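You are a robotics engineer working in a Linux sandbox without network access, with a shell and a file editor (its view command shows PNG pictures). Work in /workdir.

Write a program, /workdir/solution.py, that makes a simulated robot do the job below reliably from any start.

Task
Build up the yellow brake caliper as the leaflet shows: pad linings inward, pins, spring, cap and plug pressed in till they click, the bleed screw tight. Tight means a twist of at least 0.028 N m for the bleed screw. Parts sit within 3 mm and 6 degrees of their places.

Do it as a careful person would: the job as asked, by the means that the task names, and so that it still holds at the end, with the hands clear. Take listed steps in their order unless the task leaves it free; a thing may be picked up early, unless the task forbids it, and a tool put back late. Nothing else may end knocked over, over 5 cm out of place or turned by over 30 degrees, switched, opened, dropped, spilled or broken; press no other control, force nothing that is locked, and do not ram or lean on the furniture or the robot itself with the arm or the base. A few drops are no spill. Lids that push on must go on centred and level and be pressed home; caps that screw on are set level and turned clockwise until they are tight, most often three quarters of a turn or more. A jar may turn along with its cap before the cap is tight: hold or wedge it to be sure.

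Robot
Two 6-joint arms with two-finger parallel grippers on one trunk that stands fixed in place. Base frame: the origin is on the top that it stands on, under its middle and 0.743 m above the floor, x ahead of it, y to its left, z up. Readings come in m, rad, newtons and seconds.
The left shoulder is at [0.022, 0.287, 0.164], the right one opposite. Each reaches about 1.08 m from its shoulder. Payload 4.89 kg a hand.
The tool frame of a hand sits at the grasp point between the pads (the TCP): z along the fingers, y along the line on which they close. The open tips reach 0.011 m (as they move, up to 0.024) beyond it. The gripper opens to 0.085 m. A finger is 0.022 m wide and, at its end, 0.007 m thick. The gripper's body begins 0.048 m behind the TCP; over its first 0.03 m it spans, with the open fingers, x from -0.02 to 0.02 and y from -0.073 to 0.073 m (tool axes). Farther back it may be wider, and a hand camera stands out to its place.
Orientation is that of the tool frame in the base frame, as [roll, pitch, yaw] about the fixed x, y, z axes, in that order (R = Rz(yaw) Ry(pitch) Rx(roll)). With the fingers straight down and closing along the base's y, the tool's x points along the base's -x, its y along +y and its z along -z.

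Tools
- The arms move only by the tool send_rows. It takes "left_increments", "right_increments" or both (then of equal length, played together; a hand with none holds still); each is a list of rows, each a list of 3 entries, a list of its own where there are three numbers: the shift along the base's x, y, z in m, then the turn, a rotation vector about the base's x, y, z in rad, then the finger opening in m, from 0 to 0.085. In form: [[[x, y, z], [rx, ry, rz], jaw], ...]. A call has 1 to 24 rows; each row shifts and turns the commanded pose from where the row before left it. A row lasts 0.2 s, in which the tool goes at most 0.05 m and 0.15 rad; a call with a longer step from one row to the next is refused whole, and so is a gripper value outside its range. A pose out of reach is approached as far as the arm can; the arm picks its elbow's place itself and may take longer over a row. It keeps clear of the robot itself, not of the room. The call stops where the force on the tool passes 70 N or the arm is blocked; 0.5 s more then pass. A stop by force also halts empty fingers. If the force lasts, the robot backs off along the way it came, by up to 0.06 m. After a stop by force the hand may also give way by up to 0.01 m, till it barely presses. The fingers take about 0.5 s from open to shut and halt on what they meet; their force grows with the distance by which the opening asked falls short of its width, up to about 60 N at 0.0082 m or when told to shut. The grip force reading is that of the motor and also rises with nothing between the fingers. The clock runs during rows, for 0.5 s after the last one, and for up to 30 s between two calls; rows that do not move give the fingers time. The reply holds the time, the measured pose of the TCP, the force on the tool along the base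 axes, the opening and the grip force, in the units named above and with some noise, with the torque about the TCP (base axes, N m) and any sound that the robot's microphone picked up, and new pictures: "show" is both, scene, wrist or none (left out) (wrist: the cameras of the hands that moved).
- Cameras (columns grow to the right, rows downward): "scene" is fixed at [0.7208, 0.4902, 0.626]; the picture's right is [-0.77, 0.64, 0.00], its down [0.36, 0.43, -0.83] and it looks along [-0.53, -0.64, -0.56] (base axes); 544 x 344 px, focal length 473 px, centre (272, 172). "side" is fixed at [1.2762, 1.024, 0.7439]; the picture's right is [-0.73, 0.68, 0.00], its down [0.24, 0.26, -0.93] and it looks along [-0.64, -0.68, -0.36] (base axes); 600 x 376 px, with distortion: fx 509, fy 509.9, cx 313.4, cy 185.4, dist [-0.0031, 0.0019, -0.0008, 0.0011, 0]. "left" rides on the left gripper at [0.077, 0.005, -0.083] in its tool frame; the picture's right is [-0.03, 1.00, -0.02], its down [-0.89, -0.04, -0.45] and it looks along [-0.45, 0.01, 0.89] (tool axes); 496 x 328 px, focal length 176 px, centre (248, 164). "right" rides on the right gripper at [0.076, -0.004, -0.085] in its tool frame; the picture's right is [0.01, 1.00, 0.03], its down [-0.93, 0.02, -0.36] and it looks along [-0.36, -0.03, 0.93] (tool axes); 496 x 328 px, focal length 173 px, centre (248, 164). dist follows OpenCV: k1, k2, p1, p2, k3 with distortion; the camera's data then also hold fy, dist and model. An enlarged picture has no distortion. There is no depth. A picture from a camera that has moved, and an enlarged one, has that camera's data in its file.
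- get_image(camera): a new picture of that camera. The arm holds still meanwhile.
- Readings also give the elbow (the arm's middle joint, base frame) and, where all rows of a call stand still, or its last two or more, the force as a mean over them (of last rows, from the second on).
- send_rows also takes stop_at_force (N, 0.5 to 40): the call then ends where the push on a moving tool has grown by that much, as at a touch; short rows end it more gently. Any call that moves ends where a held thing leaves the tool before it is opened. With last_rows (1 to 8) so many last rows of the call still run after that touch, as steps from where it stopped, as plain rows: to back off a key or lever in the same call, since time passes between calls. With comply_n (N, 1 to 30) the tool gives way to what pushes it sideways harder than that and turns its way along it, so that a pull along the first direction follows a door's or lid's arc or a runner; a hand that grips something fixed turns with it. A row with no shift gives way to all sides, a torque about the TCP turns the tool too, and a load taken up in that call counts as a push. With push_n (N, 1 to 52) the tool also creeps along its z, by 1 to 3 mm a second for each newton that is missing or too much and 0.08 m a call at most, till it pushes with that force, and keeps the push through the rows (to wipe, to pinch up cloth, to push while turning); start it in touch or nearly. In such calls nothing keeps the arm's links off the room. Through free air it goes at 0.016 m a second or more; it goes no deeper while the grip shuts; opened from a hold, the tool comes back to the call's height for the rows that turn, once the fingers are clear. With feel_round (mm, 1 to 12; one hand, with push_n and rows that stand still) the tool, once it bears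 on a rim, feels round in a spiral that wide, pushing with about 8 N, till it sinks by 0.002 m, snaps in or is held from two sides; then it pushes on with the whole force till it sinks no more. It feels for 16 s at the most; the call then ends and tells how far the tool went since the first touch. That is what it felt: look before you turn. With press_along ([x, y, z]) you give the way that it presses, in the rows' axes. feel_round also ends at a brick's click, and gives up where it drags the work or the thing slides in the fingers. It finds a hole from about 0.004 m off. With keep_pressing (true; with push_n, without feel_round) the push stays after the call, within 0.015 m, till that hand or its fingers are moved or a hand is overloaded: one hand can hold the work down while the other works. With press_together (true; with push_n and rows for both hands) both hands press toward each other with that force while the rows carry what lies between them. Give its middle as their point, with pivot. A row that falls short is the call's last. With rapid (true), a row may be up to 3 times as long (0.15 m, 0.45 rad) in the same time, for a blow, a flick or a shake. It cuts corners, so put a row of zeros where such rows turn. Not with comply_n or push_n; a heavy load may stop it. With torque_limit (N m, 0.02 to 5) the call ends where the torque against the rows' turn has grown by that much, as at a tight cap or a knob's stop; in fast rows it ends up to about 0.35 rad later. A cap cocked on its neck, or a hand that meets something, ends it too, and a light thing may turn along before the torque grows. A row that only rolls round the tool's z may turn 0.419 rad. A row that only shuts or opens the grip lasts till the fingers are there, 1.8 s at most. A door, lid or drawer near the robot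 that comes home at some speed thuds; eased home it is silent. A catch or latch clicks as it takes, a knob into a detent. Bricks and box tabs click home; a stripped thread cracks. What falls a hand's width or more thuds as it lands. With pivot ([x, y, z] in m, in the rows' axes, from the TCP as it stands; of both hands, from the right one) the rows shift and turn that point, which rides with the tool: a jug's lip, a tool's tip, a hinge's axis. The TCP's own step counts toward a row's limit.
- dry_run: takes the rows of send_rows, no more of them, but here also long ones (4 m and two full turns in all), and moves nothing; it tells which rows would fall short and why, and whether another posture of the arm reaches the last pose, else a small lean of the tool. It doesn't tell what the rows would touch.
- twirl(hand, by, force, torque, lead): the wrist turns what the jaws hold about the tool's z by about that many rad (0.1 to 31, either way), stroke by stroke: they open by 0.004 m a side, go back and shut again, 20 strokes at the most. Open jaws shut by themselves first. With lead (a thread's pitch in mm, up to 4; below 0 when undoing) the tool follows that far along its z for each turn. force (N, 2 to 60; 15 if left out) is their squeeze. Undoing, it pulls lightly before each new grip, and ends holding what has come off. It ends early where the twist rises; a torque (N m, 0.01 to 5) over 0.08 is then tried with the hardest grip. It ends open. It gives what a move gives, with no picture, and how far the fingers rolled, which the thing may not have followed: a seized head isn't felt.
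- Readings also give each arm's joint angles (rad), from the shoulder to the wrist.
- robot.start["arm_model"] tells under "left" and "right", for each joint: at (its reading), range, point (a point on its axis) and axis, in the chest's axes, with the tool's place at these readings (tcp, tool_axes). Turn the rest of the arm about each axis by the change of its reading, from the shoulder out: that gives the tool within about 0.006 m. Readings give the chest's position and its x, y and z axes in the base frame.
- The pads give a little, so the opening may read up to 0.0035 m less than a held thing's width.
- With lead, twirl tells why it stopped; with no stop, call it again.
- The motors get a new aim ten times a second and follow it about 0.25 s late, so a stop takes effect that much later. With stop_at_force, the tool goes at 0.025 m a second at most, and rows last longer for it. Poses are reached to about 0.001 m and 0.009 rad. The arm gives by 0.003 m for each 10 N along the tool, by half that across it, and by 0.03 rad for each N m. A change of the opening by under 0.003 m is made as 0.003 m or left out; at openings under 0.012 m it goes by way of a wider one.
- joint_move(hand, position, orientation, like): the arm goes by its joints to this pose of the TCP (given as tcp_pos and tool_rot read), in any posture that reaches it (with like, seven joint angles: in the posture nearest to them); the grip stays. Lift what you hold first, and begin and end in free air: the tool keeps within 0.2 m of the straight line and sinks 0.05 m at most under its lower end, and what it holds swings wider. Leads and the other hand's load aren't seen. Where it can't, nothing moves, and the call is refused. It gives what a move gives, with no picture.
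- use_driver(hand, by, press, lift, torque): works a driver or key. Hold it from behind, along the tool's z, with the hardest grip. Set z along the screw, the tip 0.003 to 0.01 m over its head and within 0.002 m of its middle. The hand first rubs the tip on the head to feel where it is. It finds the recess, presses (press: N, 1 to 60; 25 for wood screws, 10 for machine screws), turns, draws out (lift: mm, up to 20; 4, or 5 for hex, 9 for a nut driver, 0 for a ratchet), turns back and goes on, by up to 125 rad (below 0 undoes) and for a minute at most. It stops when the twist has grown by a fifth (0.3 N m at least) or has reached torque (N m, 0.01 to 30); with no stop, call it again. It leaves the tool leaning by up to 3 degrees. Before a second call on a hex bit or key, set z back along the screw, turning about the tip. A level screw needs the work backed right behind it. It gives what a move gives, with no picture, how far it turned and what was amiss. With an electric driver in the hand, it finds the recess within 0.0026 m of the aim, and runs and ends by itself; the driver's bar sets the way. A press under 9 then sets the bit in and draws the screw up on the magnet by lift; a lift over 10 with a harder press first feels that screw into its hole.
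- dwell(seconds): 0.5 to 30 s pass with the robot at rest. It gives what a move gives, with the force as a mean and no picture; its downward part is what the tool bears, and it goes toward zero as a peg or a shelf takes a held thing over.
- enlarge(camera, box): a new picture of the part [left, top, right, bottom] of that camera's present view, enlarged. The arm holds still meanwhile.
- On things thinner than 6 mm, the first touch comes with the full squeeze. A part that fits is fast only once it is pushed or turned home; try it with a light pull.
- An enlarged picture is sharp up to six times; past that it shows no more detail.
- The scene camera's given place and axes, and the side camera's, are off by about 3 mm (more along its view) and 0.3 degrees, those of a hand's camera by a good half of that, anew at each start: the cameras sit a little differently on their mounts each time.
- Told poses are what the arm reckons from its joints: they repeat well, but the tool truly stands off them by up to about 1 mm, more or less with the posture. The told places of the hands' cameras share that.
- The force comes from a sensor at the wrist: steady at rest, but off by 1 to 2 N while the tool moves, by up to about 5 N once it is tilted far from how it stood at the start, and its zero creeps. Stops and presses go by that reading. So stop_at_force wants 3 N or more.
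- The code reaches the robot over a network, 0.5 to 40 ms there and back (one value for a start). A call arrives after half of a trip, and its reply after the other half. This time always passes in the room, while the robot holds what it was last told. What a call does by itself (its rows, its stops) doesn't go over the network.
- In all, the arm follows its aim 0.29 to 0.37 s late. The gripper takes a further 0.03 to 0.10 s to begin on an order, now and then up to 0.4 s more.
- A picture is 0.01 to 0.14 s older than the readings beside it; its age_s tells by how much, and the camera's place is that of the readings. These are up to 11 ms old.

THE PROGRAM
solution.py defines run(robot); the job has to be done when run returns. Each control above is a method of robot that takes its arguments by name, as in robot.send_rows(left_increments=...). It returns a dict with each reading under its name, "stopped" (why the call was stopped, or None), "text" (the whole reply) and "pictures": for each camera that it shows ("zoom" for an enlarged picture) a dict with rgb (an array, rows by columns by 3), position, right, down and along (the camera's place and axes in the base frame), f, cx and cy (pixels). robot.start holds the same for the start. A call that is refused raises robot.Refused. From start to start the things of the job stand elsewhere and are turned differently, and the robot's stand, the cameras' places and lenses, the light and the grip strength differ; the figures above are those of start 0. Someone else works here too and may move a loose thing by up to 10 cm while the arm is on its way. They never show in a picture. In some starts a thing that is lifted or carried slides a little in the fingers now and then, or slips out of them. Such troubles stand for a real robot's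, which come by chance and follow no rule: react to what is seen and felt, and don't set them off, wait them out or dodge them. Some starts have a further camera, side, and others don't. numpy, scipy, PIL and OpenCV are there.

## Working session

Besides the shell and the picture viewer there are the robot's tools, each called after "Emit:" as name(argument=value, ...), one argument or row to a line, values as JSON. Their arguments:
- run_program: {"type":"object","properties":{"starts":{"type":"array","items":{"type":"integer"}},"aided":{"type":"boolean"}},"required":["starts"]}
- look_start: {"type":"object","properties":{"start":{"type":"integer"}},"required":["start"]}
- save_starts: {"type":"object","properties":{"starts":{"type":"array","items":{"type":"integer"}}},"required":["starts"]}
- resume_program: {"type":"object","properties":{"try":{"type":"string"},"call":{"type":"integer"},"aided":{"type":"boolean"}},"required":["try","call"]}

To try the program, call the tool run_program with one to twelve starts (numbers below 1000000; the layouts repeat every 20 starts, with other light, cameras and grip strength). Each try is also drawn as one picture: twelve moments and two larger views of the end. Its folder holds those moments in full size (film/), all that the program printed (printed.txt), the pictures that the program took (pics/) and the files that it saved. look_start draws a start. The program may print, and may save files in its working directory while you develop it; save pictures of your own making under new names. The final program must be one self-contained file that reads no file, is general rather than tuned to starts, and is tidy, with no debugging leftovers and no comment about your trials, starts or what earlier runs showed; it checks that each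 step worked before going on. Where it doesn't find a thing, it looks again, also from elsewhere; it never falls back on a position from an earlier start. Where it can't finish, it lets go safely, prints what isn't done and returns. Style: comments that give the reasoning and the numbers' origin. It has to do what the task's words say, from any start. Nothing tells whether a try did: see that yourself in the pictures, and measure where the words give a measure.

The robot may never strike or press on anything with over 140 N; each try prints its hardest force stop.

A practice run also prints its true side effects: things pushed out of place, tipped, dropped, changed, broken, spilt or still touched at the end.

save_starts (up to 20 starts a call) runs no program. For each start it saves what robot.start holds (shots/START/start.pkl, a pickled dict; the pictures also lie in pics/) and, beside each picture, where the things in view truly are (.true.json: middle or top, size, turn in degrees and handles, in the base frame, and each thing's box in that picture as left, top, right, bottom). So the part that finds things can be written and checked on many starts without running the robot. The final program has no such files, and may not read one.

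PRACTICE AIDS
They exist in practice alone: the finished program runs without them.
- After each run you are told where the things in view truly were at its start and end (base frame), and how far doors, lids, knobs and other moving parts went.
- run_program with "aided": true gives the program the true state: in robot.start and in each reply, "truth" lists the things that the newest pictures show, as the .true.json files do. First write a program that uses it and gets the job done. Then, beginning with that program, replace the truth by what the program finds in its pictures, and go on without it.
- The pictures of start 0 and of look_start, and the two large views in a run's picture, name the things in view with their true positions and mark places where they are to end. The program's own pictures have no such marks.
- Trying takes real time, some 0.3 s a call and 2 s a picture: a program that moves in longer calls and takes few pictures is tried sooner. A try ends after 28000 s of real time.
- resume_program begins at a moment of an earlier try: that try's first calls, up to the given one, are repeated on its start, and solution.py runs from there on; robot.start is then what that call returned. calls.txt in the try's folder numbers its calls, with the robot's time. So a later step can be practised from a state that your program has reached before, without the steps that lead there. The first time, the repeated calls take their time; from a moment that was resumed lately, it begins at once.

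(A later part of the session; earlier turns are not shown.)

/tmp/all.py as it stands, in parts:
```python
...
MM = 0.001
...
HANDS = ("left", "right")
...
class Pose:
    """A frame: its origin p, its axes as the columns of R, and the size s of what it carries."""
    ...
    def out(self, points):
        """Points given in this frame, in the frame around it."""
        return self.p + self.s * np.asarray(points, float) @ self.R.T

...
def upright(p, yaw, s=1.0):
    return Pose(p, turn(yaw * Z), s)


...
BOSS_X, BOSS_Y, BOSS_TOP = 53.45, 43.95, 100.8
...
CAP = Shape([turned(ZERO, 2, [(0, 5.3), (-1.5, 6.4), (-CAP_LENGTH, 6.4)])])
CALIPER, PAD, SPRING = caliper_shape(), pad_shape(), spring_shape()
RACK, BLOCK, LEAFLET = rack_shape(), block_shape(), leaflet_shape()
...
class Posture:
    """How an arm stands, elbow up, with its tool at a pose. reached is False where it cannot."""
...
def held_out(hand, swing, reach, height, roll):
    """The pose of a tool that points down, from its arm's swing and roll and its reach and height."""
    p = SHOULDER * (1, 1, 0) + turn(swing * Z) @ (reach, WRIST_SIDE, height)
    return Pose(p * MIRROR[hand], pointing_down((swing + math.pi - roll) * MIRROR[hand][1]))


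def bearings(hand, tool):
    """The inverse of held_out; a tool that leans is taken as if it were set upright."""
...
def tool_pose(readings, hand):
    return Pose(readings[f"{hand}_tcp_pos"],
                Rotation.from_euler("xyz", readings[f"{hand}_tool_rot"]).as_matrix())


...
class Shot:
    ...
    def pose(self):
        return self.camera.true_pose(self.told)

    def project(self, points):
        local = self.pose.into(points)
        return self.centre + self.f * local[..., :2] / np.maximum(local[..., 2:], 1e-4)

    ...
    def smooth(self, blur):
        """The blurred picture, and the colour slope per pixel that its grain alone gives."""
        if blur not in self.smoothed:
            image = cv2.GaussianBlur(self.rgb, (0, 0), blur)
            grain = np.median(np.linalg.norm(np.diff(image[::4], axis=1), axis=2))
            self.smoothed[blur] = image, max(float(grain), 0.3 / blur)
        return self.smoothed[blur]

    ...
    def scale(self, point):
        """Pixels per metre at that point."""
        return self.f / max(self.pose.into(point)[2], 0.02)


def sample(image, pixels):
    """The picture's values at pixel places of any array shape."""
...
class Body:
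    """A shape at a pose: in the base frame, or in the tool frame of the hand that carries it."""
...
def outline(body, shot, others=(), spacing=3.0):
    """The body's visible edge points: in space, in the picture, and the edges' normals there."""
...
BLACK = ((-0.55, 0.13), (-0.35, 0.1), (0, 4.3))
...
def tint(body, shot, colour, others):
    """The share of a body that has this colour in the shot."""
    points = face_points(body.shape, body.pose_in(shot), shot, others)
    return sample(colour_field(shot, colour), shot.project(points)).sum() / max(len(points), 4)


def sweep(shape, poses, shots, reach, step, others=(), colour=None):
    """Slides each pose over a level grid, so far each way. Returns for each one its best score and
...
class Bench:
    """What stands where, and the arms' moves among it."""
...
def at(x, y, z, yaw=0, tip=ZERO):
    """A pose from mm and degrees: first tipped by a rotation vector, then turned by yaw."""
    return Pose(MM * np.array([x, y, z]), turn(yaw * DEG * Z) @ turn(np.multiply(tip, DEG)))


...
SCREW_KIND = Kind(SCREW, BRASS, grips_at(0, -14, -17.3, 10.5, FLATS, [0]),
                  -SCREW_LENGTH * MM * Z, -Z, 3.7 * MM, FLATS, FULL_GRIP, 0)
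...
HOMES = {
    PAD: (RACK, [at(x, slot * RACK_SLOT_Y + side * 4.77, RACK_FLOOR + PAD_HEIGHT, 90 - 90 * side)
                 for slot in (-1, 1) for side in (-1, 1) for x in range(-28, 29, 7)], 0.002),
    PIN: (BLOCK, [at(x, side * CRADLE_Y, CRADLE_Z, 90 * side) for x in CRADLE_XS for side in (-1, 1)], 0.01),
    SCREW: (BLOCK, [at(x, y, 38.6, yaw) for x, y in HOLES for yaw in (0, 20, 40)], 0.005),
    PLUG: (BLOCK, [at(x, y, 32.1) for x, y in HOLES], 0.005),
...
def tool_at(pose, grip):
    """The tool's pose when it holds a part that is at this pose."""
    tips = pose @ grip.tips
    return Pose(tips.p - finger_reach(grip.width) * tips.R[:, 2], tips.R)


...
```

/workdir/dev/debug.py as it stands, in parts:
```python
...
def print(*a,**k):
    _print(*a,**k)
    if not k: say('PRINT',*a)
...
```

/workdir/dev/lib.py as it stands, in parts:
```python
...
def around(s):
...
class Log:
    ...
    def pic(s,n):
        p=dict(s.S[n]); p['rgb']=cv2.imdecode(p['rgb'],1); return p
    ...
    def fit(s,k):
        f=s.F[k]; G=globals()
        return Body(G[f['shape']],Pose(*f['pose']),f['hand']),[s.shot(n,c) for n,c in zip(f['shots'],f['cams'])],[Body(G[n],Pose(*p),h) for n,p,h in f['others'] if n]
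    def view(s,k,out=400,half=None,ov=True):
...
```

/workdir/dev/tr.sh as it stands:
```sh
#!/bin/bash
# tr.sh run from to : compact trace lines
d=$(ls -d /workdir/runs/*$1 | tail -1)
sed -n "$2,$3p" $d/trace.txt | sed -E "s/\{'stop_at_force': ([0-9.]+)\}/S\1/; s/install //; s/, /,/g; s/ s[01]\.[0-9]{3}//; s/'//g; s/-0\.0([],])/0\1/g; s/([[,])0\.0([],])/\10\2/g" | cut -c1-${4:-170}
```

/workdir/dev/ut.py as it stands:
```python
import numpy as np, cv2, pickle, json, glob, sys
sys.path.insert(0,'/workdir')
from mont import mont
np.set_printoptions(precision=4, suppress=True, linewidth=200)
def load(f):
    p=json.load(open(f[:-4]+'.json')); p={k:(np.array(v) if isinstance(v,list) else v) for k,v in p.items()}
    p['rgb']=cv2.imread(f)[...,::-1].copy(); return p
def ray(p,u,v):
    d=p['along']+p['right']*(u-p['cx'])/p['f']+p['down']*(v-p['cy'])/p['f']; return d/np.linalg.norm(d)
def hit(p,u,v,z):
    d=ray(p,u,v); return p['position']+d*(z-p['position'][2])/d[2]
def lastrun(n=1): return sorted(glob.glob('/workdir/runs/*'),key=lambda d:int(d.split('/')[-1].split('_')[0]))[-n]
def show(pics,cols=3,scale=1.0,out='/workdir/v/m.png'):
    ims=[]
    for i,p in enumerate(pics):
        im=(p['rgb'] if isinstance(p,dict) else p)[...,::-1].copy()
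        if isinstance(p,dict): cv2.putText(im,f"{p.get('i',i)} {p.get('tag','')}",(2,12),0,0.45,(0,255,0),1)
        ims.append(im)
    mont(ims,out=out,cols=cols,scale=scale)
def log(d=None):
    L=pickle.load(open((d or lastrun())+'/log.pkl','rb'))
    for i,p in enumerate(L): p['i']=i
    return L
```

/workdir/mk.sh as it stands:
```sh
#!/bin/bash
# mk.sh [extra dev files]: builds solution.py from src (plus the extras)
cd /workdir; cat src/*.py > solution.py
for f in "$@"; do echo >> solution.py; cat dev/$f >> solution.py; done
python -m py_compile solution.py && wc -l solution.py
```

```bash
cd /workdir && dev/tr.sh 024_start42 468 480 330; echo; dev/tr.sh 024_start42 510 518;  dev/tr.sh 024_start42 526 540; cd dev; python - <<'E'
from lib import *
ims=[]
for s in (42,45):
    L=Log(f'024_start{s}'); k=len(L.F)-1; print(L.F[k]['pose'][0]); ims+=L.view(k,400,0.028)
    ks=[k for k,f in enumerate(L.F) if f['shape']=='CAP' and f['caller']=='match_among']; ims+=L.view(ks[-1],400,0.028)
show(ims,4)
E
```

```text
 430.8 bring settle l 1  [422.7,-99.5,136.1] F [0.5,0.1,0.1] gap 10.4 66.8 
 431.6 bring settle l 1  [422.9,-99.7,137.4] F [-0.3,-0.1,0] gap 10.4 66.9 
 432.6 push l 2  [422.9,-99.7,137.2] F [-0.1,-0.1,-0.1] gap 10.4 66.5 
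 433.9 push l 1 S7.0 [423.5,-100.1,130.1] F [0,0.5,0.5] gap 10.4 67.1 {stopped: "stopped in row 1 (left hand): the force on the tool changed by as much as was asked; the commanded pose now lies on the rows line,as far along as the tool got",stopped in row 1 (left hand): "the force on the tool changed by as much as was asked; the
 434.8 push l 1 S7.0 [423.5,-100.1,130.1] F [-0.9,1.0,2.7] gap 10.4 66.6 
 435.6 push l 1 S7.0 [423.5,-100.1,130.1] F [-1.9,1.9,7.2] gap 10.4 66.2 
 436.4 push l 1  [423.5,-100.1,130.1] F [-0.8,1.1,2.6] gap 10.4 66.9 
 500.1 tighten l 0 {by: 31,force: 30,torque: 0.07,lead: 1.0} [422.7,-99.3,128.0] F [0,-0.1,-0.2] gap 16.0 0.1 {fingers rolled: 18.5,strokes: 7}
 561.9 tighten l 0 {by: 31,force: 30,torque: 0.07,lead: 1.0} [423.0,-99.8,125.0] F [-0.3,0.4,0.1] gap 16.0 0.1 {fingers rolled: 15.708,strokes: 6}
 607.7 tighten l 0 {by: 31,force: 30,torque: 0.07,lead: 1.0} [423.3,-100.1,123.6] F [-0.3,0.1,0] gap 16.8 0.1 {stopped: the twist at the wrist rose to the torque asked for,fingers rolled: 8.552,strokes: 5}
 619.1 tighten l 0 {by: 31,force: 30,torque: 0.07,lead: 1.0} [423.3,-100.1,123.7] F [-0.3,0.1,0] gap 16.8 0.0 {stopped: the twist at the wrist rose to the torque asked for,fingers rolled: 0.017,strokes: 2}
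 620.2 let_go grip l 1  [423.3,-100.1,123.7] F [-0.3,0.1,0] gap 22.8 0.2 
 621.6 let_go l 4  [424.0,-99.5,173.7] F [-0.6,0,-0.1] gap 22.8 0.0 

 645.3 push l 1  [425.4,-207.2,125.7] F [-4.2,4.5,23.0] gap 12.5 58.4 
 646.2 push l 1  [425.4,-207.2,125.7] F [-4.8,5.5,27.0] gap 12.5 58.0 
 647.0 push l 1  [425.4,-207.2,125.7] F [-5.5,6.5,31.1] gap 12.5 57.9 
 647.9 push l 1  [425.4,-207.2,125.6] F [-6.2,7.2,35.2] gap 12.5 58.3 
 648.7 push l 1  [425.4,-207.2,125.6] F [-7.0,8.3,39.1] gap 12.5 59.0 
 649.5 push l 1  [425.4,-207.2,125.6] F [-7.5,8.9,43.2] gap 12.5 57.9 
 650.4 push l 1  [425.4,-207.2,125.5] F [-8.4,10.1,47.0] gap 12.5 58.2 
 651.2 push l 1  [425.1,-206.9,124.9] F [-9.9,12.4,50.1] gap 12.5 58.6 {heard: snap}
 652.1 push l 1  [425.2,-206.9,124.9] F [-3.1,3.8,16.8] gap 12.5 57.8 
 655.0 PLAN dust cap left  cost 0.00 short 0.000 [[0.32,0.51,0.04,-0.12],[0.75,0.62,0.14,-0.28]]
 655.0  way left [ 0.86  0.71  0.17 -0.16] [ 0.32  0.51  0.09 -0.12] room 1.00 top 0.16 n 13
 659.6 take travel l 14  [505.4,130.8,93.0] F [-0.2,0.4,0.6] gap 24.8 0.1 
 659.6  fit#130 match_among CAP [506.1,130.9,28.1] [0,0,124.7] d[0.8,-0.1,0] m0.67 n200 [le85]
 660.7 take settle l 2  [506.0,131.4,68.6] F [-0.6,0.2,0.3] gap 24.8 0.1 
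 662.3 take l 1 S7.0 [506.4,130.6,43.1] F [-0.4,0.1,0.4] gap 24.8 0.1 
 663.4 take grip l 1  [506.4,130.4,43.2] F [-0.4,0.1,0.3] gap 9.9 12.8 
 665.0 bring l 5  [505.9,130.6,78.0] F [0,0.4,-0.4] gap 9.9 12.7 
 665.0  way left [ 0.32  0.51  0.08 -0.12] [ 0.75  0.62  0.18 -0.28] room 1.00 top 0.18 n 8
 667.5 bring travel l 9  [423.1,-100.6,179.5] F [-0.2,0.4,-0.2] gap 9.9 13.2 
 668.7 bring l 1 S7.0 [422.8,-100.1,165.2] F [-0.3,0,0.1] gap 9.9 13.1 
 668.7  fit#131 close_look CALIPER [467.8,-151.9,-4.0] [0,0,91.2] d[0.1,0.3,0] m0.73 n1128 [le86]
 668.7  fit#132 close_look CALIPER [467.9,-152.4,-4.0] [0,0,91.2] d[0.1,-0.5,0] m0.77 n328 [si87]
 668.7  fit#133 bring CAP [1.3,0,14.5] [-179.8,-0.2,29.8] d[0.8,0,-0.6] m0.22 n150 [le86,si87]
 668.7 PRINT dust cap: it does not show in the fingers as it should
[0.0013 0.     0.0145]
[0.0008 0.0001 0.0142]
```

View /workdir/v/m.png

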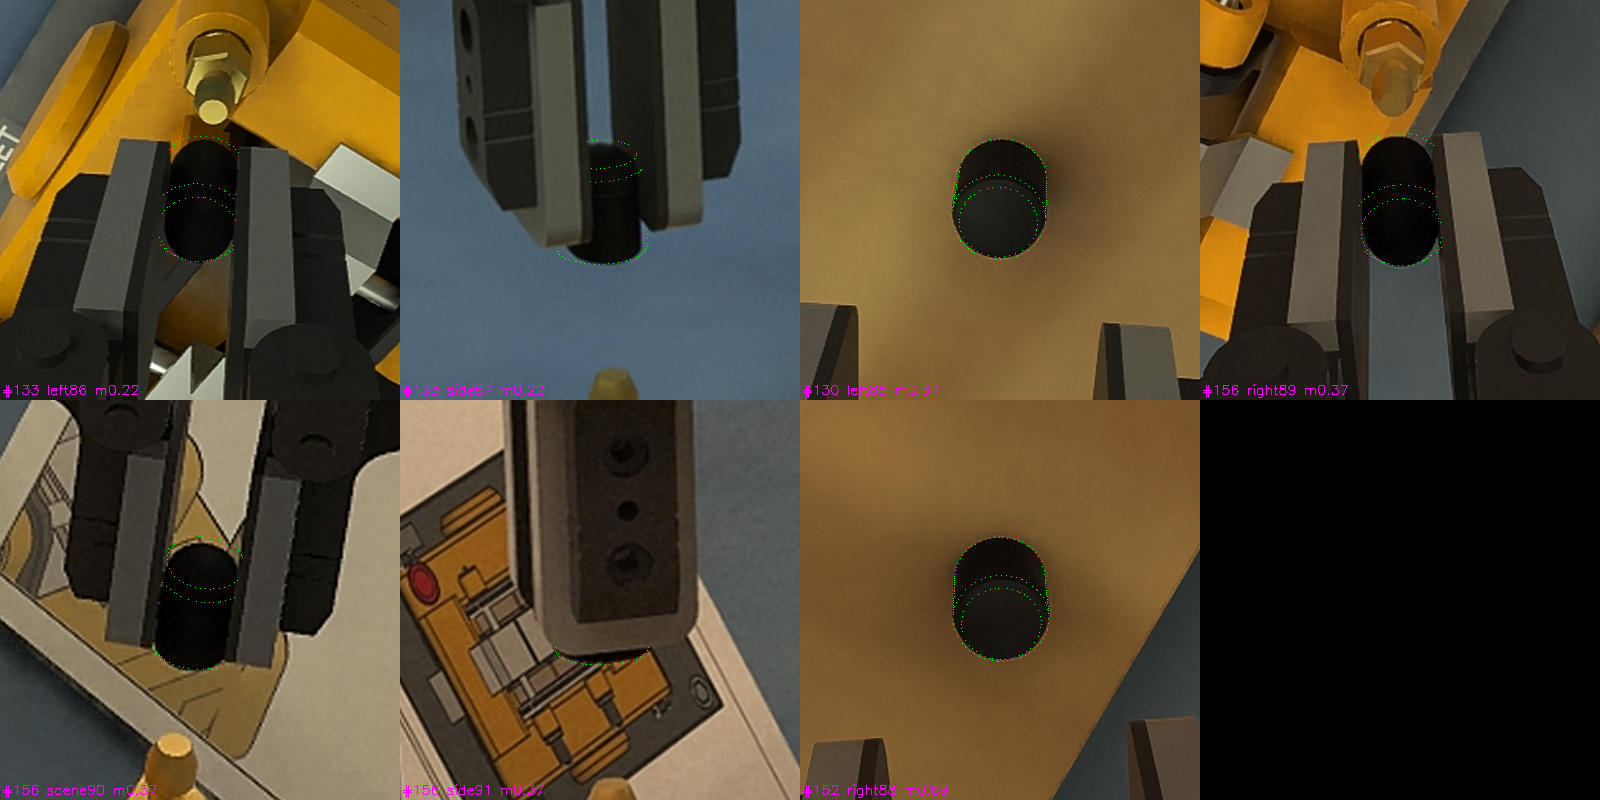

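```bash
cd /workdir && dev/tr.sh 024_start42 502 509 110; echo; grep -n "push\|PRINT" runs/024_start45/trace.txt | sed -E "s/\{'stop_at_force': ([0-9.]+)\}/S\1/; s/install //; s/, /,/g; s/'stopped'.*asked/STOP/; s/; the commanded.*got.//" | awk '{k=$6 $7; split($0,a,"F"); z=a[1]; sub(/.*,/,"",z); if(z!=last || /snap/) print; last=z}' | cut -c1-120 | tail -42; grep -n "CAP" runs/024_start45/trace.txt | cut -c1-140 | awk 'NR%4==1'; grep -n "INLET\|BLEED" -r src | head
```

```text
 637.8 bring l 1 S7.0 [424.9,-206.6,135.8] F [-0.3,0,0.5] gap 12.5 58.1 
 638.7 bring settle l 1  [425.3,-207.0,136.6] F [-0.7,-0.1,0.3] gap 12.5 57.9 
 639.7 push l 2  [425.3,-207.0,136.4] F [-0.5,0,0.4] gap 12.5 58.5 
 641.1 push l 1 S7.0 [425.3,-207.2,125.9] F [-0.5,0,1.1] gap 12.5 58.8 {stopped: "stopped in row 1 (left hand)
 642.0 push l 1 S7.0 [425.3,-207.2,125.8] F [-1.3,0.7,6.5] gap 12.5 58.1 
 642.8 push l 1  [425.3,-207.2,125.8] F [-2.2,2.1,10.8] gap 12.5 57.8 
 643.7 push l 1  [425.3,-207.2,125.8] F [-2.6,2.8,15.1] gap 12.5 58.1 
 644.5 push l 1  [425.3,-207.2,125.7] F [-3.4,3.7,18.7] gap 12.5 57.7 

74:  62.3 push r 2  [463.7,-128.4,182.6] F [1.0,-0.7,-2.9] gap 4.9 40.9 
75:  66.2 push r 2 S7.0 [464.1,-128.1,108.2] F [1.5,-0.2,2.7] gap 4.9 40.7 
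83:  69.4 PRINT back pad  [-0.7  0.4  0.3] 2.0 0.65
104:  93.7 push r 2  [512.0,-130.6,181.7] F [0.7,-1.1,-2.5] gap 4.9 41.2 
105:  97.7 push r 2 S7.0 [511.6,-131.1,108.3] F [1.3,-0.7,-1.7] gap 4.9 41.0 {STOP}
108: 101.0 push r 1 S7.0 [512.0,-130.6,108.2] F [0.9,-0.6,-2.1] gap 4.9 41.4 {STOP}
109: 102.2 push r 1 S7.0 [512.0,-130.4,108.1] F [0.7,-1.2,-2.1] gap 4.9 41.2 {STOP}
123: 118.3 push r 1 S7.0 [512.0,-130.6,108.0] F [-0.1,0.1,3.7] gap 4.9 41.6 
131: 121.9 PRINT front pad  [-0.9 -0.2 -0.5] 0.7 0.67
168: 145.3 push r 2  [622.8,-162.0,109.0] F [0.7,-1.4,-0.4] gap 9.3 43.3 
169: 149.8 push r 3 S7.0 [538.3,-156.1,108.6] F [2.1,-0.8,-0.3] gap 9.3 42.4 {STOP}
177: 153.0 PRINT first pin clicked [0.2 0.1 0.1] 0.2 0.74
195: 169.5 push r 2  [625.3,-115.3,109.5] F [0.3,-1.0,0.0] gap 9.3 43.0 
196: 173.9 push r 3 S7.0 [541.4,-109.9,109.6] F [1.3,-1.3,-0.4] gap 9.3 42.9 {STOP}
197: 174.7 push r 1  [541.5,-109.9,109.3] F [1.7,-0.7,-0.9] gap 9.3 42.4 
204: 177.1 PRINT second pin clicked [0.  0.1 0.3] 0.2 0.69
235: 202.5 push r 2  [487.6,-129.2,139.3] F [0.6,-1.0,-0.7] gap 17.7 36.0 
236: 204.0 push r 1 S7.0 [488.0,-129.0,127.4] F [0.4,-0.9,0.4] gap 17.7 36.0 {STOP}
245: 213.7 push r 1 S7.0 [488.3,-129.0,127.2] F [-1.6,-1.3,7.0] gap 17.7 35.5 
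246: 214.4 push r 1  [488.4,-129.0,127.1] F [-2.7,-2.2,11.9] gap 17.7 36.1 
247: 215.3 push r 1  [487.7,-128.9,126.2] F [-4.1,-2.5,17.1] gap 17.7 35.9 {'heard': 'snap'}
255: 218.5 PRINT spring clicked [ 0.1 -0.   0.4] 0.1 0.9
281: 239.5 push r 2  [447.0,-72.1,137.9] F [0.2,-0.6,-0.8] gap 10.7 42.9 
282: 240.8 push r 1 S7.0 [446.4,-72.3,131.5] F [0.1,-0.5,-0.2] gap 10.7 42.8 {STOP}
298: 413.6 PRINT bleed screw  [0.1 0.  0.2] 0.3 0.76
322: 436.8 push r 2  [438.2,-181.5,138.5] F [0.3,0.2,-0.8] gap 12.5 39.5 
323: 437.9 push r 1 S7.0 [439.0,-181.2,127.0] F [1.2,0.1,5.1] gap 12.5 39.3 {'heard': 'snap'}
331: 441.1 PRINT inlet plug clicked [0.1 0.  0.3] 0.1 0.89
370: 464.4 PRINT dust cap: it is no longer where it was seen
398: 480.8 PRINT dust cap: it does not show in the fingers as it should
399: 480.8 PRINT Stopped: it does not show in the fingers as it should. Not fitted: dust cap
400: 480.8 PRINT real 439 s,cpu 31,193 calls,92 pictures
148: 125.4  fit#66 match_among CAP [443.8, 175.9, 28.6] [0.0, 0.0, 91.4] s1.020 d[-1.1, -0.2, 0.0] m0.05 n48 ['ri39']
338: 444.9  fit#123 match_among CAP [661.4, 207.0, 28.5] [0.0, 0.0, 150.0] s1.020 d[0.0, 0.0, 0.0] m0.00 n0 ['ri77']
345: 450.8  fit#128 match_among CAP [465.3, -187.1, 9.7] [-0.0, 0.0, 60.0] s1.020 d[0.1, 0.1, 0.0] m0.02 n16 ['ri81']
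352: 454.0  fit#133 match_among CAP [542.4, -362.5, 9.7] [-0.0, 0.0, -60.0] s1.020 d[0.1, -0.3, 0.0] m0.18 n46 ['ri82']
359: 458.8  fit#138 match_among CAP [292.4, -21.3, 28.5] [0.0, 0.0, 120.0] s1.020 d[0.0, 0.0, 0.0] m0.00 n0 ['ri83']
369: 464.4  fit#143 match_among CAP [556.0, 159.4, 28.4] [-0.0, -0.0, 91.4] s1.020 d[0.3, -0.4, 0.0] m0.02 n223 ['ri85']
377: 466.0  fit#148 match_among CAP [623.4, 299.6, 28.3] [0.0, 0.0, 180.0] s1.020 d[0.0, 0.0, 0.0] m0.00 n0 ['ri86']
397: 480.8  fit#156 bring CAP [0.8, 0.1, 14.2] [-180.0, -0.1, 119.9] s1.020 d[0.8, 0.1, -1.0] m0.37 n178 ['ri89', 'sc90', 'si91']
src/l_job.py:13:        # caliper's plate names its +x boss BLEED and the other one INLET. The screw's seat is where
```

```bash
cd /workdir && dev/tr.sh 024_start45 132 152 130 | grep -v "PIN\|SCREW"; dev/tr.sh 024_start45 332 385 130 | grep -v "m0.[012]"; cd dev; python - <<'E'
from lib import *
L=Log('024_start45'); ims=[cv2.resize(L.pic(n)['rgb'],(600,397)) for n in (39,77,84,85,86,87)]
show(ims,3)
E
```

```text
 121.9  way right [ 0.32  0.52  0.16 -1.18] [ 0.75  0.76  0.19 -0.82] room 1.00 top 0.19 n 10
 125.4 look_at travel r 11  [522.3,192.6,185.0] F [0.7,-1.3,-0.5] gap 16.8 0.1 
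 125.4  fit#52 follow BLOCK [522.9,155.5,-4.6] [0,0,91.4] d[0.4,-1.6,-0.2] m0.70 n496 [ri39]
 125.4  fit#64 match_among PLUG [477.5,227.2,28.2] [0,0,91.3] d[-0.2,-0.4,0] m0.88 n54 [ri39]
 125.4  fit#65 match_among PLUG [480.4,180.9,28.2] [0,0.0,91.4] d[0.1,0.4,0] m0.47 n52 [ri39]
 125.4  fit#66 match_among CAP [443.8,175.9,28.6] [0,0.0,91.4] d[-1.1,-0.2,0] m0.05 n48 [ri39]
 125.4 PLAN first pin right  cost 0.00 short 0.000 [[0.59,0.71,0.04,0.57],[0.26,0.53,0.11,0.32]]
 125.4  way right [ 0.75  0.76  0.18 -0.82] [0.59 0.71 0.09 0.57] room 1.00 top 0.18 n 12
 129.4 take travel r 13  [577.9,82.9,93.7] F [0,-0.2,-0.3] gap 20.9 0.0 
 441.1  way right [ 0.26  0.43  0.18 -0.2 ] [ 0.71  0.76  0.19 -0.07] room 1.00 top 0.19 n 12
 444.9 look_at travel r 13  [547.4,180.1,185.7] F [0.2,0.3,-0.9] gap 24.9 0.1 
 444.9  fit#119 follow BLOCK [522.6,155.7,-4.6] [0,0,91.4] d[-0.3,0.2,-0.1] m0.74 n383 [ri77]
 444.9  way right [ 0.71  0.76  0.19 -0.07] [-0.12  0.31  0.19 -0.12] room 1.00 top 0.19 n 16
 450.8 look_at travel r 21  [386.6,-325.4,185.6] F [0.6,0.7,-1.2] gap 24.9 0.0 
 450.8  fit#125 follow RACK [479.7,-411.5,-4.8] [0,0,80.4] d[0.2,-0.4,0] m0.85 n286 [ri81]
 450.8  way right [-0.12  0.31  0.19 -0.13] [-0.1   0.52  0.19 -0.1 ] room 1.00 top 0.19 n 7
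 454.0 look_at travel r 8  [591.4,-338.9,185.1] F [0.2,0.4,-1.2] gap 24.9 0.1 
 454.0  fit#130 follow RACK [478.9,-411.3,-4.8] [0,0,80.2] d[-0.9,0.2,0] m0.87 n632 [ri82]
 454.0  way right [-0.1   0.52  0.19 -0.11] [ 0.78  0.61  0.19 -0.01] room 1.00 top 0.19 n 15
 458.8 look_at travel r 16  [401.9,106.4,185.8] F [1.0,0.2,-0.7] gap 24.9 0.0 
 458.8  fit#135 follow BLOCK [522.4,156.0,-4.7] [0,0,91.4] d[-0.2,0.4,0] m0.72 n213 [ri83]
 458.8  way right [0.78 0.61 0.19 0.  ] [ 0.57  0.74  0.19 -0.21] room 1.00 top 0.19 n 7
 461.8 look_at travel r 8  [606.8,93.4,185.2] F [0.1,0.7,-1.0] gap 24.9 0.1 
 461.8  fit#141 follow BLOCK [522.6,155.6,-4.8] [0,0,91.3] d[0.2,-0.4,-0.1] m0.69 n432 [ri84]
 461.8  fit#142 match_among CAP [561.6,165.7,28.4] [0,0,91.4] d[0.6,-1.8,0] m0.89 n37 [ri84]
 461.8 PLAN dust cap right  cost 0.00 short 0.000 [[0.69,0.76,0.04,0.14],[0.47,0.5,0.14,0.01]]
 461.8  way right [ 0.57  0.74  0.19 -0.21] [0.69 0.76 0.09 0.14] room 1.00 top 0.16 n 4
 464.4 take travel r 5  [561.1,166.2,93.1] F [0.8,-0.6,-0.7] gap 24.9 0.1 
 464.4 PRINT dust cap: it is no longer where it was seen
 464.4  way right [0.69 0.76 0.09 0.13] [ 0.69  0.79  0.19 -0.09] room 1.00 top 0.19 n 3
 466.0 look_at travel r 4  [586.2,189.4,186.1] F [-0.2,0.1,-1.1] gap 24.9 0.0 
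 466.0  fit#144 follow BLOCK [522.7,155.8,-4.8] [0,0,91.3] d[0.1,0.1,-0.1] m0.79 n415 [ri86]
 466.0  way right [ 0.69  0.79  0.19 -0.09] [ 0.71  0.76  0.19 -0.07] room 1.00 top 0.19 n 2
 468.2 look_at travel r 3  [548.0,180.9,184.9] F [-0.1,0.3,-1.5] gap 24.9 0.1 
 468.2  fit#150 follow BLOCK [522.7,155.7,-4.8] [0,0,91.4] d[0,-0.1,0] m0.79 n387 [ri87]
 468.2  fit#151 match_among CAP [531.0,234.8,28.3] [0,0,91.4] d[1.0,-0.4,0] m0.86 n37 [ri87]
 468.2 PLAN dust cap right  cost 0.00 short 0.000 [[0.78,0.8,0.04,0.23],[0.47,0.5,0.14,0.01]]
 468.2  way right [ 0.71  0.76  0.18 -0.07] [0.78 0.8  0.09 0.23] room 1.00 top 0.16 n 4
 470.7 take travel r 5  [531.0,234.8,93.5] F [0.2,0,-0.8] gap 24.9 0.0 
```

View /workdir/v/m.png

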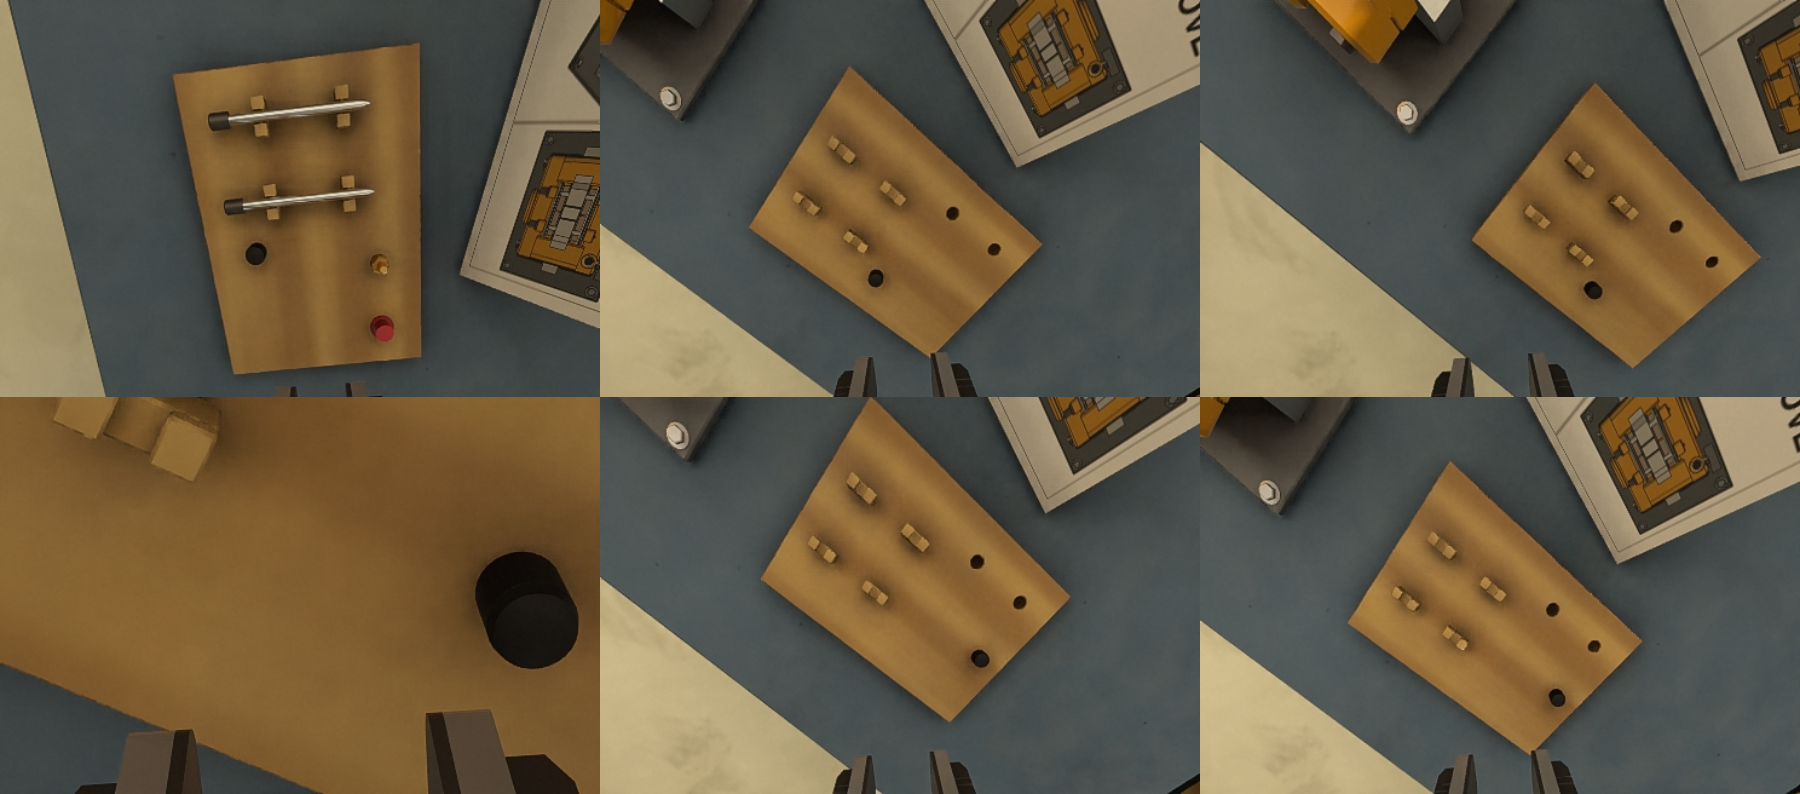

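```bash
cd /workdir && cat dev/t7.py | head -14; cat > dev/t9.py <<'E'
from lib import *
for s in range(20):
    F=pickle.load(open(f'/workdir/data/found{s}.pkl','rb'))
    if s==0: print(type(F), F if len(str(F))<300 else str(F)[:300])
E
cd dev; python t9.py; grep -n -i "twirl" ../runs/024_start45/calls.txt | cut -c1-200
```

```text
from lib import *
import time
class FR:
    def __init__(s,st): s.st=st
    def tool(s,h): return tool_pose(s.st,h)
for s in map(int,sys.argv[1:]):
    if s in(5,9,14,15,1): continue
    st=pickle.load(open(f'/workdir/shots/{s}/start.pkl','rb')); t0=time.time()
    F=[Pose(*x) for x in pickle.load(open(f'/workdir/data/found{s}.pkl','rb'))]
    cal,leaf,block,rack=[Body(sh,p) for sh,p in zip((CALIPER,LEAFLET,BLOCK,RACK),F)]
    b=Bench(FR(st)); b.height=cal.pose.p[2]
    P=[Part('pad',PAD_KIND,(0,23.3,103.3)),Part('pad',PAD_KIND,(0,-23.3,103.3),180),Part('pin',PIN_KIND,(PIN_X,WASHER_Y,PIN_Z),90),Part('pin',PIN_KIND,(-PIN_X,WASHER_Y,PIN_Z),90),
       Part('spr',SPRING_KIND,(0,0,91.5)),Part('scr',SCREW_KIND,(BOSS_X,BOSS_Y,127.6)),Part('plug',PLUG_KIND,(-BOSS_X,BOSS_Y,114.5)),Part('cap',CAP_KIND,(BOSS_X,BOSS_Y,124))]
    U=lambda h,p,y=0:h.pose@upright(MM*A(p),y*DEG)
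<class 'list'> [(array([ 0.1643, -0.0483, -0.0065]), array([[-0.0401, -0.9992,  0.    ],
       [ 0.9992, -0.0401,  0.    ],
       [-0.    ,  0.    ,  1.    ]]), 0.9748144334296923), (array([-0.172 , -0.0386, -0.0063]), array([[ 0.0231, -0.9997, -0.    ],
       [ 0.9997,  0.0231, -0.    ],
       [ 0.    , -0.  
234:234 306.0 s twirl
235:235 365.3 s twirl
236:236 398.8 s twirl
237:237 410.9 s twirl
```

```bash
cd /workdir && cat > dev/t9.py <<'E'
from lib import *
class FR:
    def __init__(s,st): s.st=st
    def tool(s,h): return tool_pose(s.st,h)
for s in range(20):
    st=pickle.load(open(f'/workdir/shots/{s}/start.pkl','rb'))
    try: F=[Pose(*x) for x in pickle.load(open(f'/workdir/data/found{s}.pkl','rb'))]
    except Exception as e: print(s,'-'); continue
    cal,leaf,block,rack=b_=[Body(sh,p) for sh,p in zip((CALIPER,LEAFLET,BLOCK,RACK),F)]
    b=Bench(FR(st)); b.height=cal.pose.p[2]; b.things=b_; out=f'{s:2d} {cal.pose.p[:2].round(2)}'
    for hand in HANDS:
        room=b.room(hand,alone=True); t=tool_at(cal.pose@at(BOSS_X,BOSS_Y,121),SCREW_KIND.grips[0]); sw,re,h,_=bearings(hand,t)
        out+=f'  {hand[0]} '+''.join('#' if r<0 else str(min(9,int(r*10))) for r in [room.around(Posture(hand,held_out(hand,sw,re,h,roll)),0.02,at_fingers=MM) for roll in np.linspace(-2.9,2.9,24)])
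    print(out)
E
cd dev; python t9.py; grep -rn "twirl" --include=printed.txt -A1 ../runs | cut -c1-420 | head -8
```

```text
 0 [ 0.16 -0.05]  l 9999999999999981#2999999  r 9999999999999981#2999999
 1 [ 0.5  -0.05]  l 999999999999999999999999  r 999999999999999999999999
 2 [ 0.47 -0.15]  l 999999999999999999999999  r 999999999999999999999999
 3 [0.13 0.05]  l 999999999999999999999999  r 999999999999999999999999
 4 [ 0.14 -0.04]  l 999999999845992####39954  r 99999999954997#####99746
 5 [ 0.48 -0.13]  l 999999999999999999999999  r 999999999999999999999999
 6 [ 0.13 -0.05]  l 999999999999999999999999  r 999999999999999999999999
 7 [ 0.34 -0.03]  l 999999999999999999999999  r 999999999999999999999999
 8 [ 0.49 -0.15]  l 999999999999999999999999  r 999999999999999999999999
 9 [ 0.45 -0.16]  l 666666666666666666666666  r 999999999999999999999999
10 [ 0.14 -0.05]  l 999999999999992####79999  r 999999999999990####99999
11 [ 0.49 -0.16]  l 999999999999999999999999  r 999999999999999999999999
12 [ 0.47 -0.09]  l 999999999999999999999999  r 999999999999999999999999
13 [0.14 0.05]  l 999999999999999999999999  r 999999999999999999999999
14 [ 0.47 -0.02]  l 999999999999999999999999  r 999999999999999999999999
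15 [ 0.41 -0.12]  l 999999999999986699999999  r 999999999999976799999999
16 [ 0.49 -0.15]  l 999999999999999999999999  r 999999999999999999999999
17 [ 0.47 -0.1 ]  l 999999999999999999999999  r 999999999999999999999999
18 [ 0.5  -0.15]  l 999999999999999999999999  r 999999999999999999999999
19 [0.14 0.03]  l 999999999999999999999999  r 999999999999999999999999
```

```bash
cd /workdir && grep -h "tighten\|PLAN bleed\|PLAN inlet" -A0 runs/024_start45/trace.txt | cut -c1-260 | sed 's/the twist at the wrist rose to the torque asked for/T/'; grep -h -A1 "PLAN inlet" runs/024_start4*/trace.txt | grep way
```

```text
 218.5 PLAN bleed screw right  cost 0.00 short 0.000 [[0.78, 0.72, 0.04, -0.11], [0.47, 0.5, 0.13, 0.01]]
--
 306.0 install tighten r 0 {'by': 31, 'force': 30, 'torque': 0.07, 'lead': 1.0} [446.7, -72.0, 128.5] F [1.1, -0.4, -0.7] gap 17.7 0.1 {'fingers rolled': 18.326, 'strokes': 7}
 365.3 install tighten r 0 {'by': 31, 'force': 30, 'torque': 0.07, 'lead': 1.0} [446.6, -72.3, 125.5] F [0.4, -0.0, -1.0] gap 17.7 0.0 {'fingers rolled': 15.708, 'strokes': 6}
 398.8 install tighten r 0 {'by': 31, 'force': 30, 'torque': 0.07, 'lead': 1.0} [446.6, -72.2, 124.7] F [1.2, -0.2, -0.8] gap 16.5 0.0 {'stopped': 'T', 'fingers rolled': 4.102, 'strokes': 4}
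 410.9 install tighten r 0 {'by': 31, 'force': 30, 'torque': 0.07, 'lead': 1.0} [446.7, -72.1, 124.7] F [0.6, 0.0, -0.9] gap 18.8 0.1 {'stopped': 'T', 'fingers rolled': 0.122, 'strokes': 2}
--
 413.6 PLAN inlet plug right  cost 0.00 short 0.000 [[0.82, 0.76, 0.04, -0.25], [0.26, 0.43, 0.13, -0.2]]
 621.6  way left [ 0.75  0.62  0.17 -0.95] [ 0.36  0.46  0.09 -0.08] room 1.00 top 0.17 n 10
 413.6  way right [ 0.47  0.5   0.18 -0.27] [ 0.82  0.76  0.09 -0.25] room 1.00 top 0.17 n 10
```

```bash
cd /workdir && cat > dev/e14.py <<'E'
def run(robot):
    h='right'; j=lambda r:round(r[h+'_joint angles'][-1],2)
    r=robot.start; print('j6',j(r))
    for by in (0.5,1.05,1.05,2.0,2.6,3.2):
        c=r['clock']; r=robot.twirl(hand=h,by=by,force=30,torque=0.07,lead=1.0); print(by,j(r),r['fingers rolled'],r['strokes'],round(r['clock']-c,1),r[h+'_tcp_pos'][2],r[h+'_finger_gap'])
    z=[0,0,0]
    for k in range(7):
        r=robot.send_rows(right_increments=[[z,[0,0,0.418],0.02]]*5+[[z,z,0.006]]+[[z,z,0.006]]*2); t0=r[h+'_torque'][2]; g=r[h+'_finger_gap']; j0=j(r)
        r=robot.send_rows(right_increments=[[[0,0,-0.0000333],[0,0,-0.2094],0.006]]*10,torque_limit=0.06)
        print(j0,j(r),g,t0,r[h+'_torque'][2],r[h+'_contact_force'][2],str(r['stopped'])[:40],r.get('heard'))
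        r=robot.send_rows(right_increments=[[z,z,0.02]])
E
./mk.sh e14.py
```

```text
1658 solution.py
```

Emit:
resume_program(
  try="024_start45",
  call=234,
)

```text
start 45: the program ran to its end; ended at 442 s after 27 calls; force stops 0; side effects: the hand isn't clear of bc pin1; picture: runs/025_start45/film.png
truly, at the start (base frame, m): caliper pad middle [0.513, -0.416, 0.045], turned 80.0 degrees; caliper pad middle [0.446, -0.405, 0.045], turned 80.0 degrees; pad pin middle [0.531, 0.084, 0.027], turned 91.0 degrees; pad pin middle [0.529, 0.132, 0.027], turned 91.0 degrees; pad spring middle [0.346, -0.381, 0.009], turned 85.0 degrees; bleed screw middle [0.478, 0.18, 0.019], turned 103.0 degrees; dust cap middle [0.562, 0.166, 0.022], turned -71.0 degrees; inlet plug middle [0.477, 0.228, 0.017], turned -113.0 degrees; leaflet middle [0.284, 0.026, 0.12], turned 77.0 degrees; small parts block middle [0.523, 0.156, 0.012], turned 91.0 degrees; pad rack middle [0.479, -0.41, 0.01], turned 80.0 degrees
truly, at the end (base frame, m): caliper pad middle [0.469, -0.129, 0.065], turned 86.0 degrees; caliper pad middle [0.507, -0.131, 0.065], turned -94.0 degrees; pad pin middle [0.492, -0.153, 0.093], turned 87.0 degrees; pad pin middle [0.495, -0.106, 0.093], turned 86.0 degrees; pad spring middle [0.488, -0.129, 0.102], turned 86.0 degrees; bleed screw middle [0.447, -0.072, 0.104], turned 76.0 degrees; dust cap middle [0.562, 0.166, 0.022], turned -71.0 degrees; inlet plug middle [0.477, 0.228, 0.017], turned -113.0 degrees; leaflet middle [0.284, 0.026, 0.12], turned 77.0 degrees; small parts block middle [0.523, 0.156, 0.012], turned 91.0 degrees; pad rack middle [0.48, -0.41, 0.01], turned 80.0 degrees
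j6 2.63
0.5 2.06 0.506 1 11.4 0.1284 0.0177
1.05 2.05 1.047 2 12.6 0.1282 0.0177
1.05 2.04 1.047 2 12.6 0.128 0.0177
2.0 1.92 2.007 3 20.7 0.1272 0.0177
2.6 2.41 2.601 2 14.7 0.1266 0.0177
3.2 2.46 3.194 3 21.9 0.1262 0.0177
0.37 2.46 0.0107 0.01 0.03 -1.2 None None
0.37 2.47 0.0107 0.01 0.01 -1.0 None None
0.38 2.48 0.0107 0.0 0.02 -0.8 None None
0.38 2.48 0.0107 0.03 -0.02 -1.0 None None
0.39 1.43 0.0107 0.03 0.0 -0.9 stopped in row 7 (right hand): the torqu None
-0.66 -0.44 0.0116 0.02 -0.01 -0.4 stopped in row 3 (right hand): the torqu None
-2.53 -2.36 0.0125 0.01 -0.01 -0.1 stopped in row 3 (right hand): the torqu None
```

```bash
cd /workdir && cat > dev/e14.py <<'E'
def run(robot):
    h='right'; j=lambda r:round(r[h+'_joint angles'][-1],3)
    z=[0,0,0]
    for k in range(14):
        r=robot.send_rows(right_increments=[[z,z,0.02]]+[[z,[0,0,0.4188],0.02]]*5+[[z,z,0.0]])
        r=robot.send_rows(right_increments=[[[0,0,-0.0000333],[0,0,-0.2094],0.0]]*10,torque_limit=0.06)
        if r['stopped']: break
    print(k,j(r),r[h+'_finger_gap'],r['stopped'])
    def tq():
        v=[robot.dwell(seconds=0.5) for _ in range(3)]; return [x[h+'_torque'][2] for x in v],v[-1]
    t,r=tq(); print(t,[k for k in r if 'mean' in k])
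    for lim in (0.06,0.06,0.1,0.1):
        r=robot.send_rows(right_increments=[[z,[0,0,-0.02],0.0]]*10,torque_limit=lim); print(lim,j(r),str(r['stopped'])[:18],r[h+'_torque'][2],r.get('heard'))
    for k in range(12):
        r=robot.send_rows(right_increments=[[z,[0,0,-0.02],0.0]]); hd=r.get('heard'); t,r=tq(); print(j(r),t,r[h+'_finger_gap'],hd)
E
./mk.sh e14.py
```

```text
1662 solution.py
```

Emit:
resume_program(
  try="024_start45",
  call=234,
)

```text
start 45: the program ran to its end; ended at 418 s after 75 calls; force stops 0; side effects: bc bleeder is still touched; picture: runs/026_start45/film.png
truly, at the start (base frame, m): caliper pad middle [0.513, -0.416, 0.045], turned 80.0 degrees; caliper pad middle [0.446, -0.405, 0.045], turned 80.0 degrees; pad pin middle [0.531, 0.084, 0.027], turned 91.0 degrees; pad pin middle [0.529, 0.132, 0.027], turned 91.0 degrees; pad spring middle [0.346, -0.381, 0.009], turned 85.0 degrees; bleed screw middle [0.478, 0.18, 0.019], turned 103.0 degrees; dust cap middle [0.562, 0.166, 0.022], turned -71.0 degrees; inlet plug middle [0.477, 0.228, 0.017], turned -113.0 degrees; leaflet middle [0.284, 0.026, 0.12], turned 77.0 degrees; small parts block middle [0.523, 0.156, 0.012], turned 91.0 degrees; pad rack middle [0.479, -0.41, 0.01], turned 80.0 degrees
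truly, at the end (base frame, m): caliper pad middle [0.469, -0.129, 0.065], turned 86.0 degrees; caliper pad middle [0.507, -0.131, 0.065], turned -94.0 degrees; pad pin middle [0.492, -0.153, 0.093], turned 87.0 degrees; pad pin middle [0.495, -0.106, 0.093], turned 86.0 degrees; pad spring middle [0.488, -0.129, 0.102], turned 86.0 degrees; bleed screw middle [0.447, -0.072, 0.104], turned 68.0 degrees; dust cap middle [0.562, 0.166, 0.022], turned -71.0 degrees; inlet plug middle [0.477, 0.228, 0.017], turned -113.0 degrees; leaflet middle [0.284, 0.026, 0.12], turned 77.0 degrees; small parts block middle [0.523, 0.156, 0.012], turned 91.0 degrees; pad rack middle [0.48, -0.41, 0.01], turned 80.0 degrees
9 1.4 0.0116 stopped in row 6 (right hand): the torque grew by the amount asked; the commanded pose is now the measured one
[-0.02, -0.01, -0.01] ['left_mean force', 'right_mean force']
0.06 1.564 stopped in row 10  0.13 None
0.06 1.566 stopped in row 2 ( 0.15 None
0.1 1.574 stopped in row 3 ( 0.05 None
0.1 1.576 stopped in row 3 ( 0.14 None
1.587 [0.42, 0.41, 0.38] 0.0116 None
1.607 [0.43, 0.41, 0.39] 0.0116 None
1.628 [0.43, 0.41, 0.39] 0.0116 None
1.648 [0.41, 0.39, 0.37] 0.0119 None
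1.667 [0.41, 0.38, 0.37] 0.0119 None
1.688 [0.41, 0.39, 0.36] 0.0119 None
1.707 [0.38, 0.37, 0.35] 0.0119 None
1.731 [0.38, 0.36, 0.34] 0.0119 None
1.747 [0.39, 0.36, 0.34] 0.0119 None
1.772 [0.35, 0.33, 0.3] 0.0119 None
1.789 [0.36, 0.34, 0.32] 0.0125 None
1.806 [0.34, 0.33, 0.3] 0.0125 None
```

```bash
cd /workdir/dev; python - <<'E'
from lib import *
L=Log('024_start45')
for k in (52,119):
    b,shots,o=L.fit(k); sh=shots[0]
    t=Body(CAP,upright([.5616,.1657,.0284],0,1.02)); px=sh.project(t.pose.p); print(sample(sh.smooth(0.7)[0],px[None]), tint(t,sh,BLACK,o), sh.scale(t.pose.p))
    p=b.pose@HOMES[CAP][1][0]
    print([(round(s,1),q.p.round(3)) for s,q in sweep(CAP,[p],shots,0.11,0.0015,o+[b],BLACK)+sweep(CAP,[t.pose],shots,0.003,0.0015,o+[b],BLACK)], len(outline(Body(CAP,p),sh,o,sh.scale(p.p)*CAP.radius/7)[0]))
for s in (42,45):
  L=Log(f'024_start{s}')
  for k,f in enumerate(L.F):
    if f['shape']=='CAP' and f['match']>0.6:
        b,shots,o=L.fit(k); print(s,k,sample(shots[0].smooth(0.7)[0],shots[0].project(b.pose.out([[0,0,0],[0,0,-.01]]))).round())
E
```

```text
[[28.0228 23.3707 19.8719]] 0.5263855 1257.8378789401665
[(np.float64(334.4), array([0.445, 0.175, 0.029])), (np.float64(763.4), array([0.562, 0.164, 0.028]))] 84
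[[28.377  25.0093 20.9398]] 0.37358359 970.2824885126087
[(np.float64(268.0), array([0.43 , 0.175, 0.029])), (np.float64(617.7), array([0.56 , 0.164, 0.028]))] 84
42 66 [[37. 36. 31.]
 [38. 39. 32.]]
42 130 [[30. 30. 25.]
 [31. 32. 26.]]
45 142 [[27. 23. 19.]
 [29. 26. 22.]]
45 151 [[31. 27. 23.]
 [36. 31. 26.]]
45 152 [[23. 21. 16.]
 [30. 26. 22.]]
```

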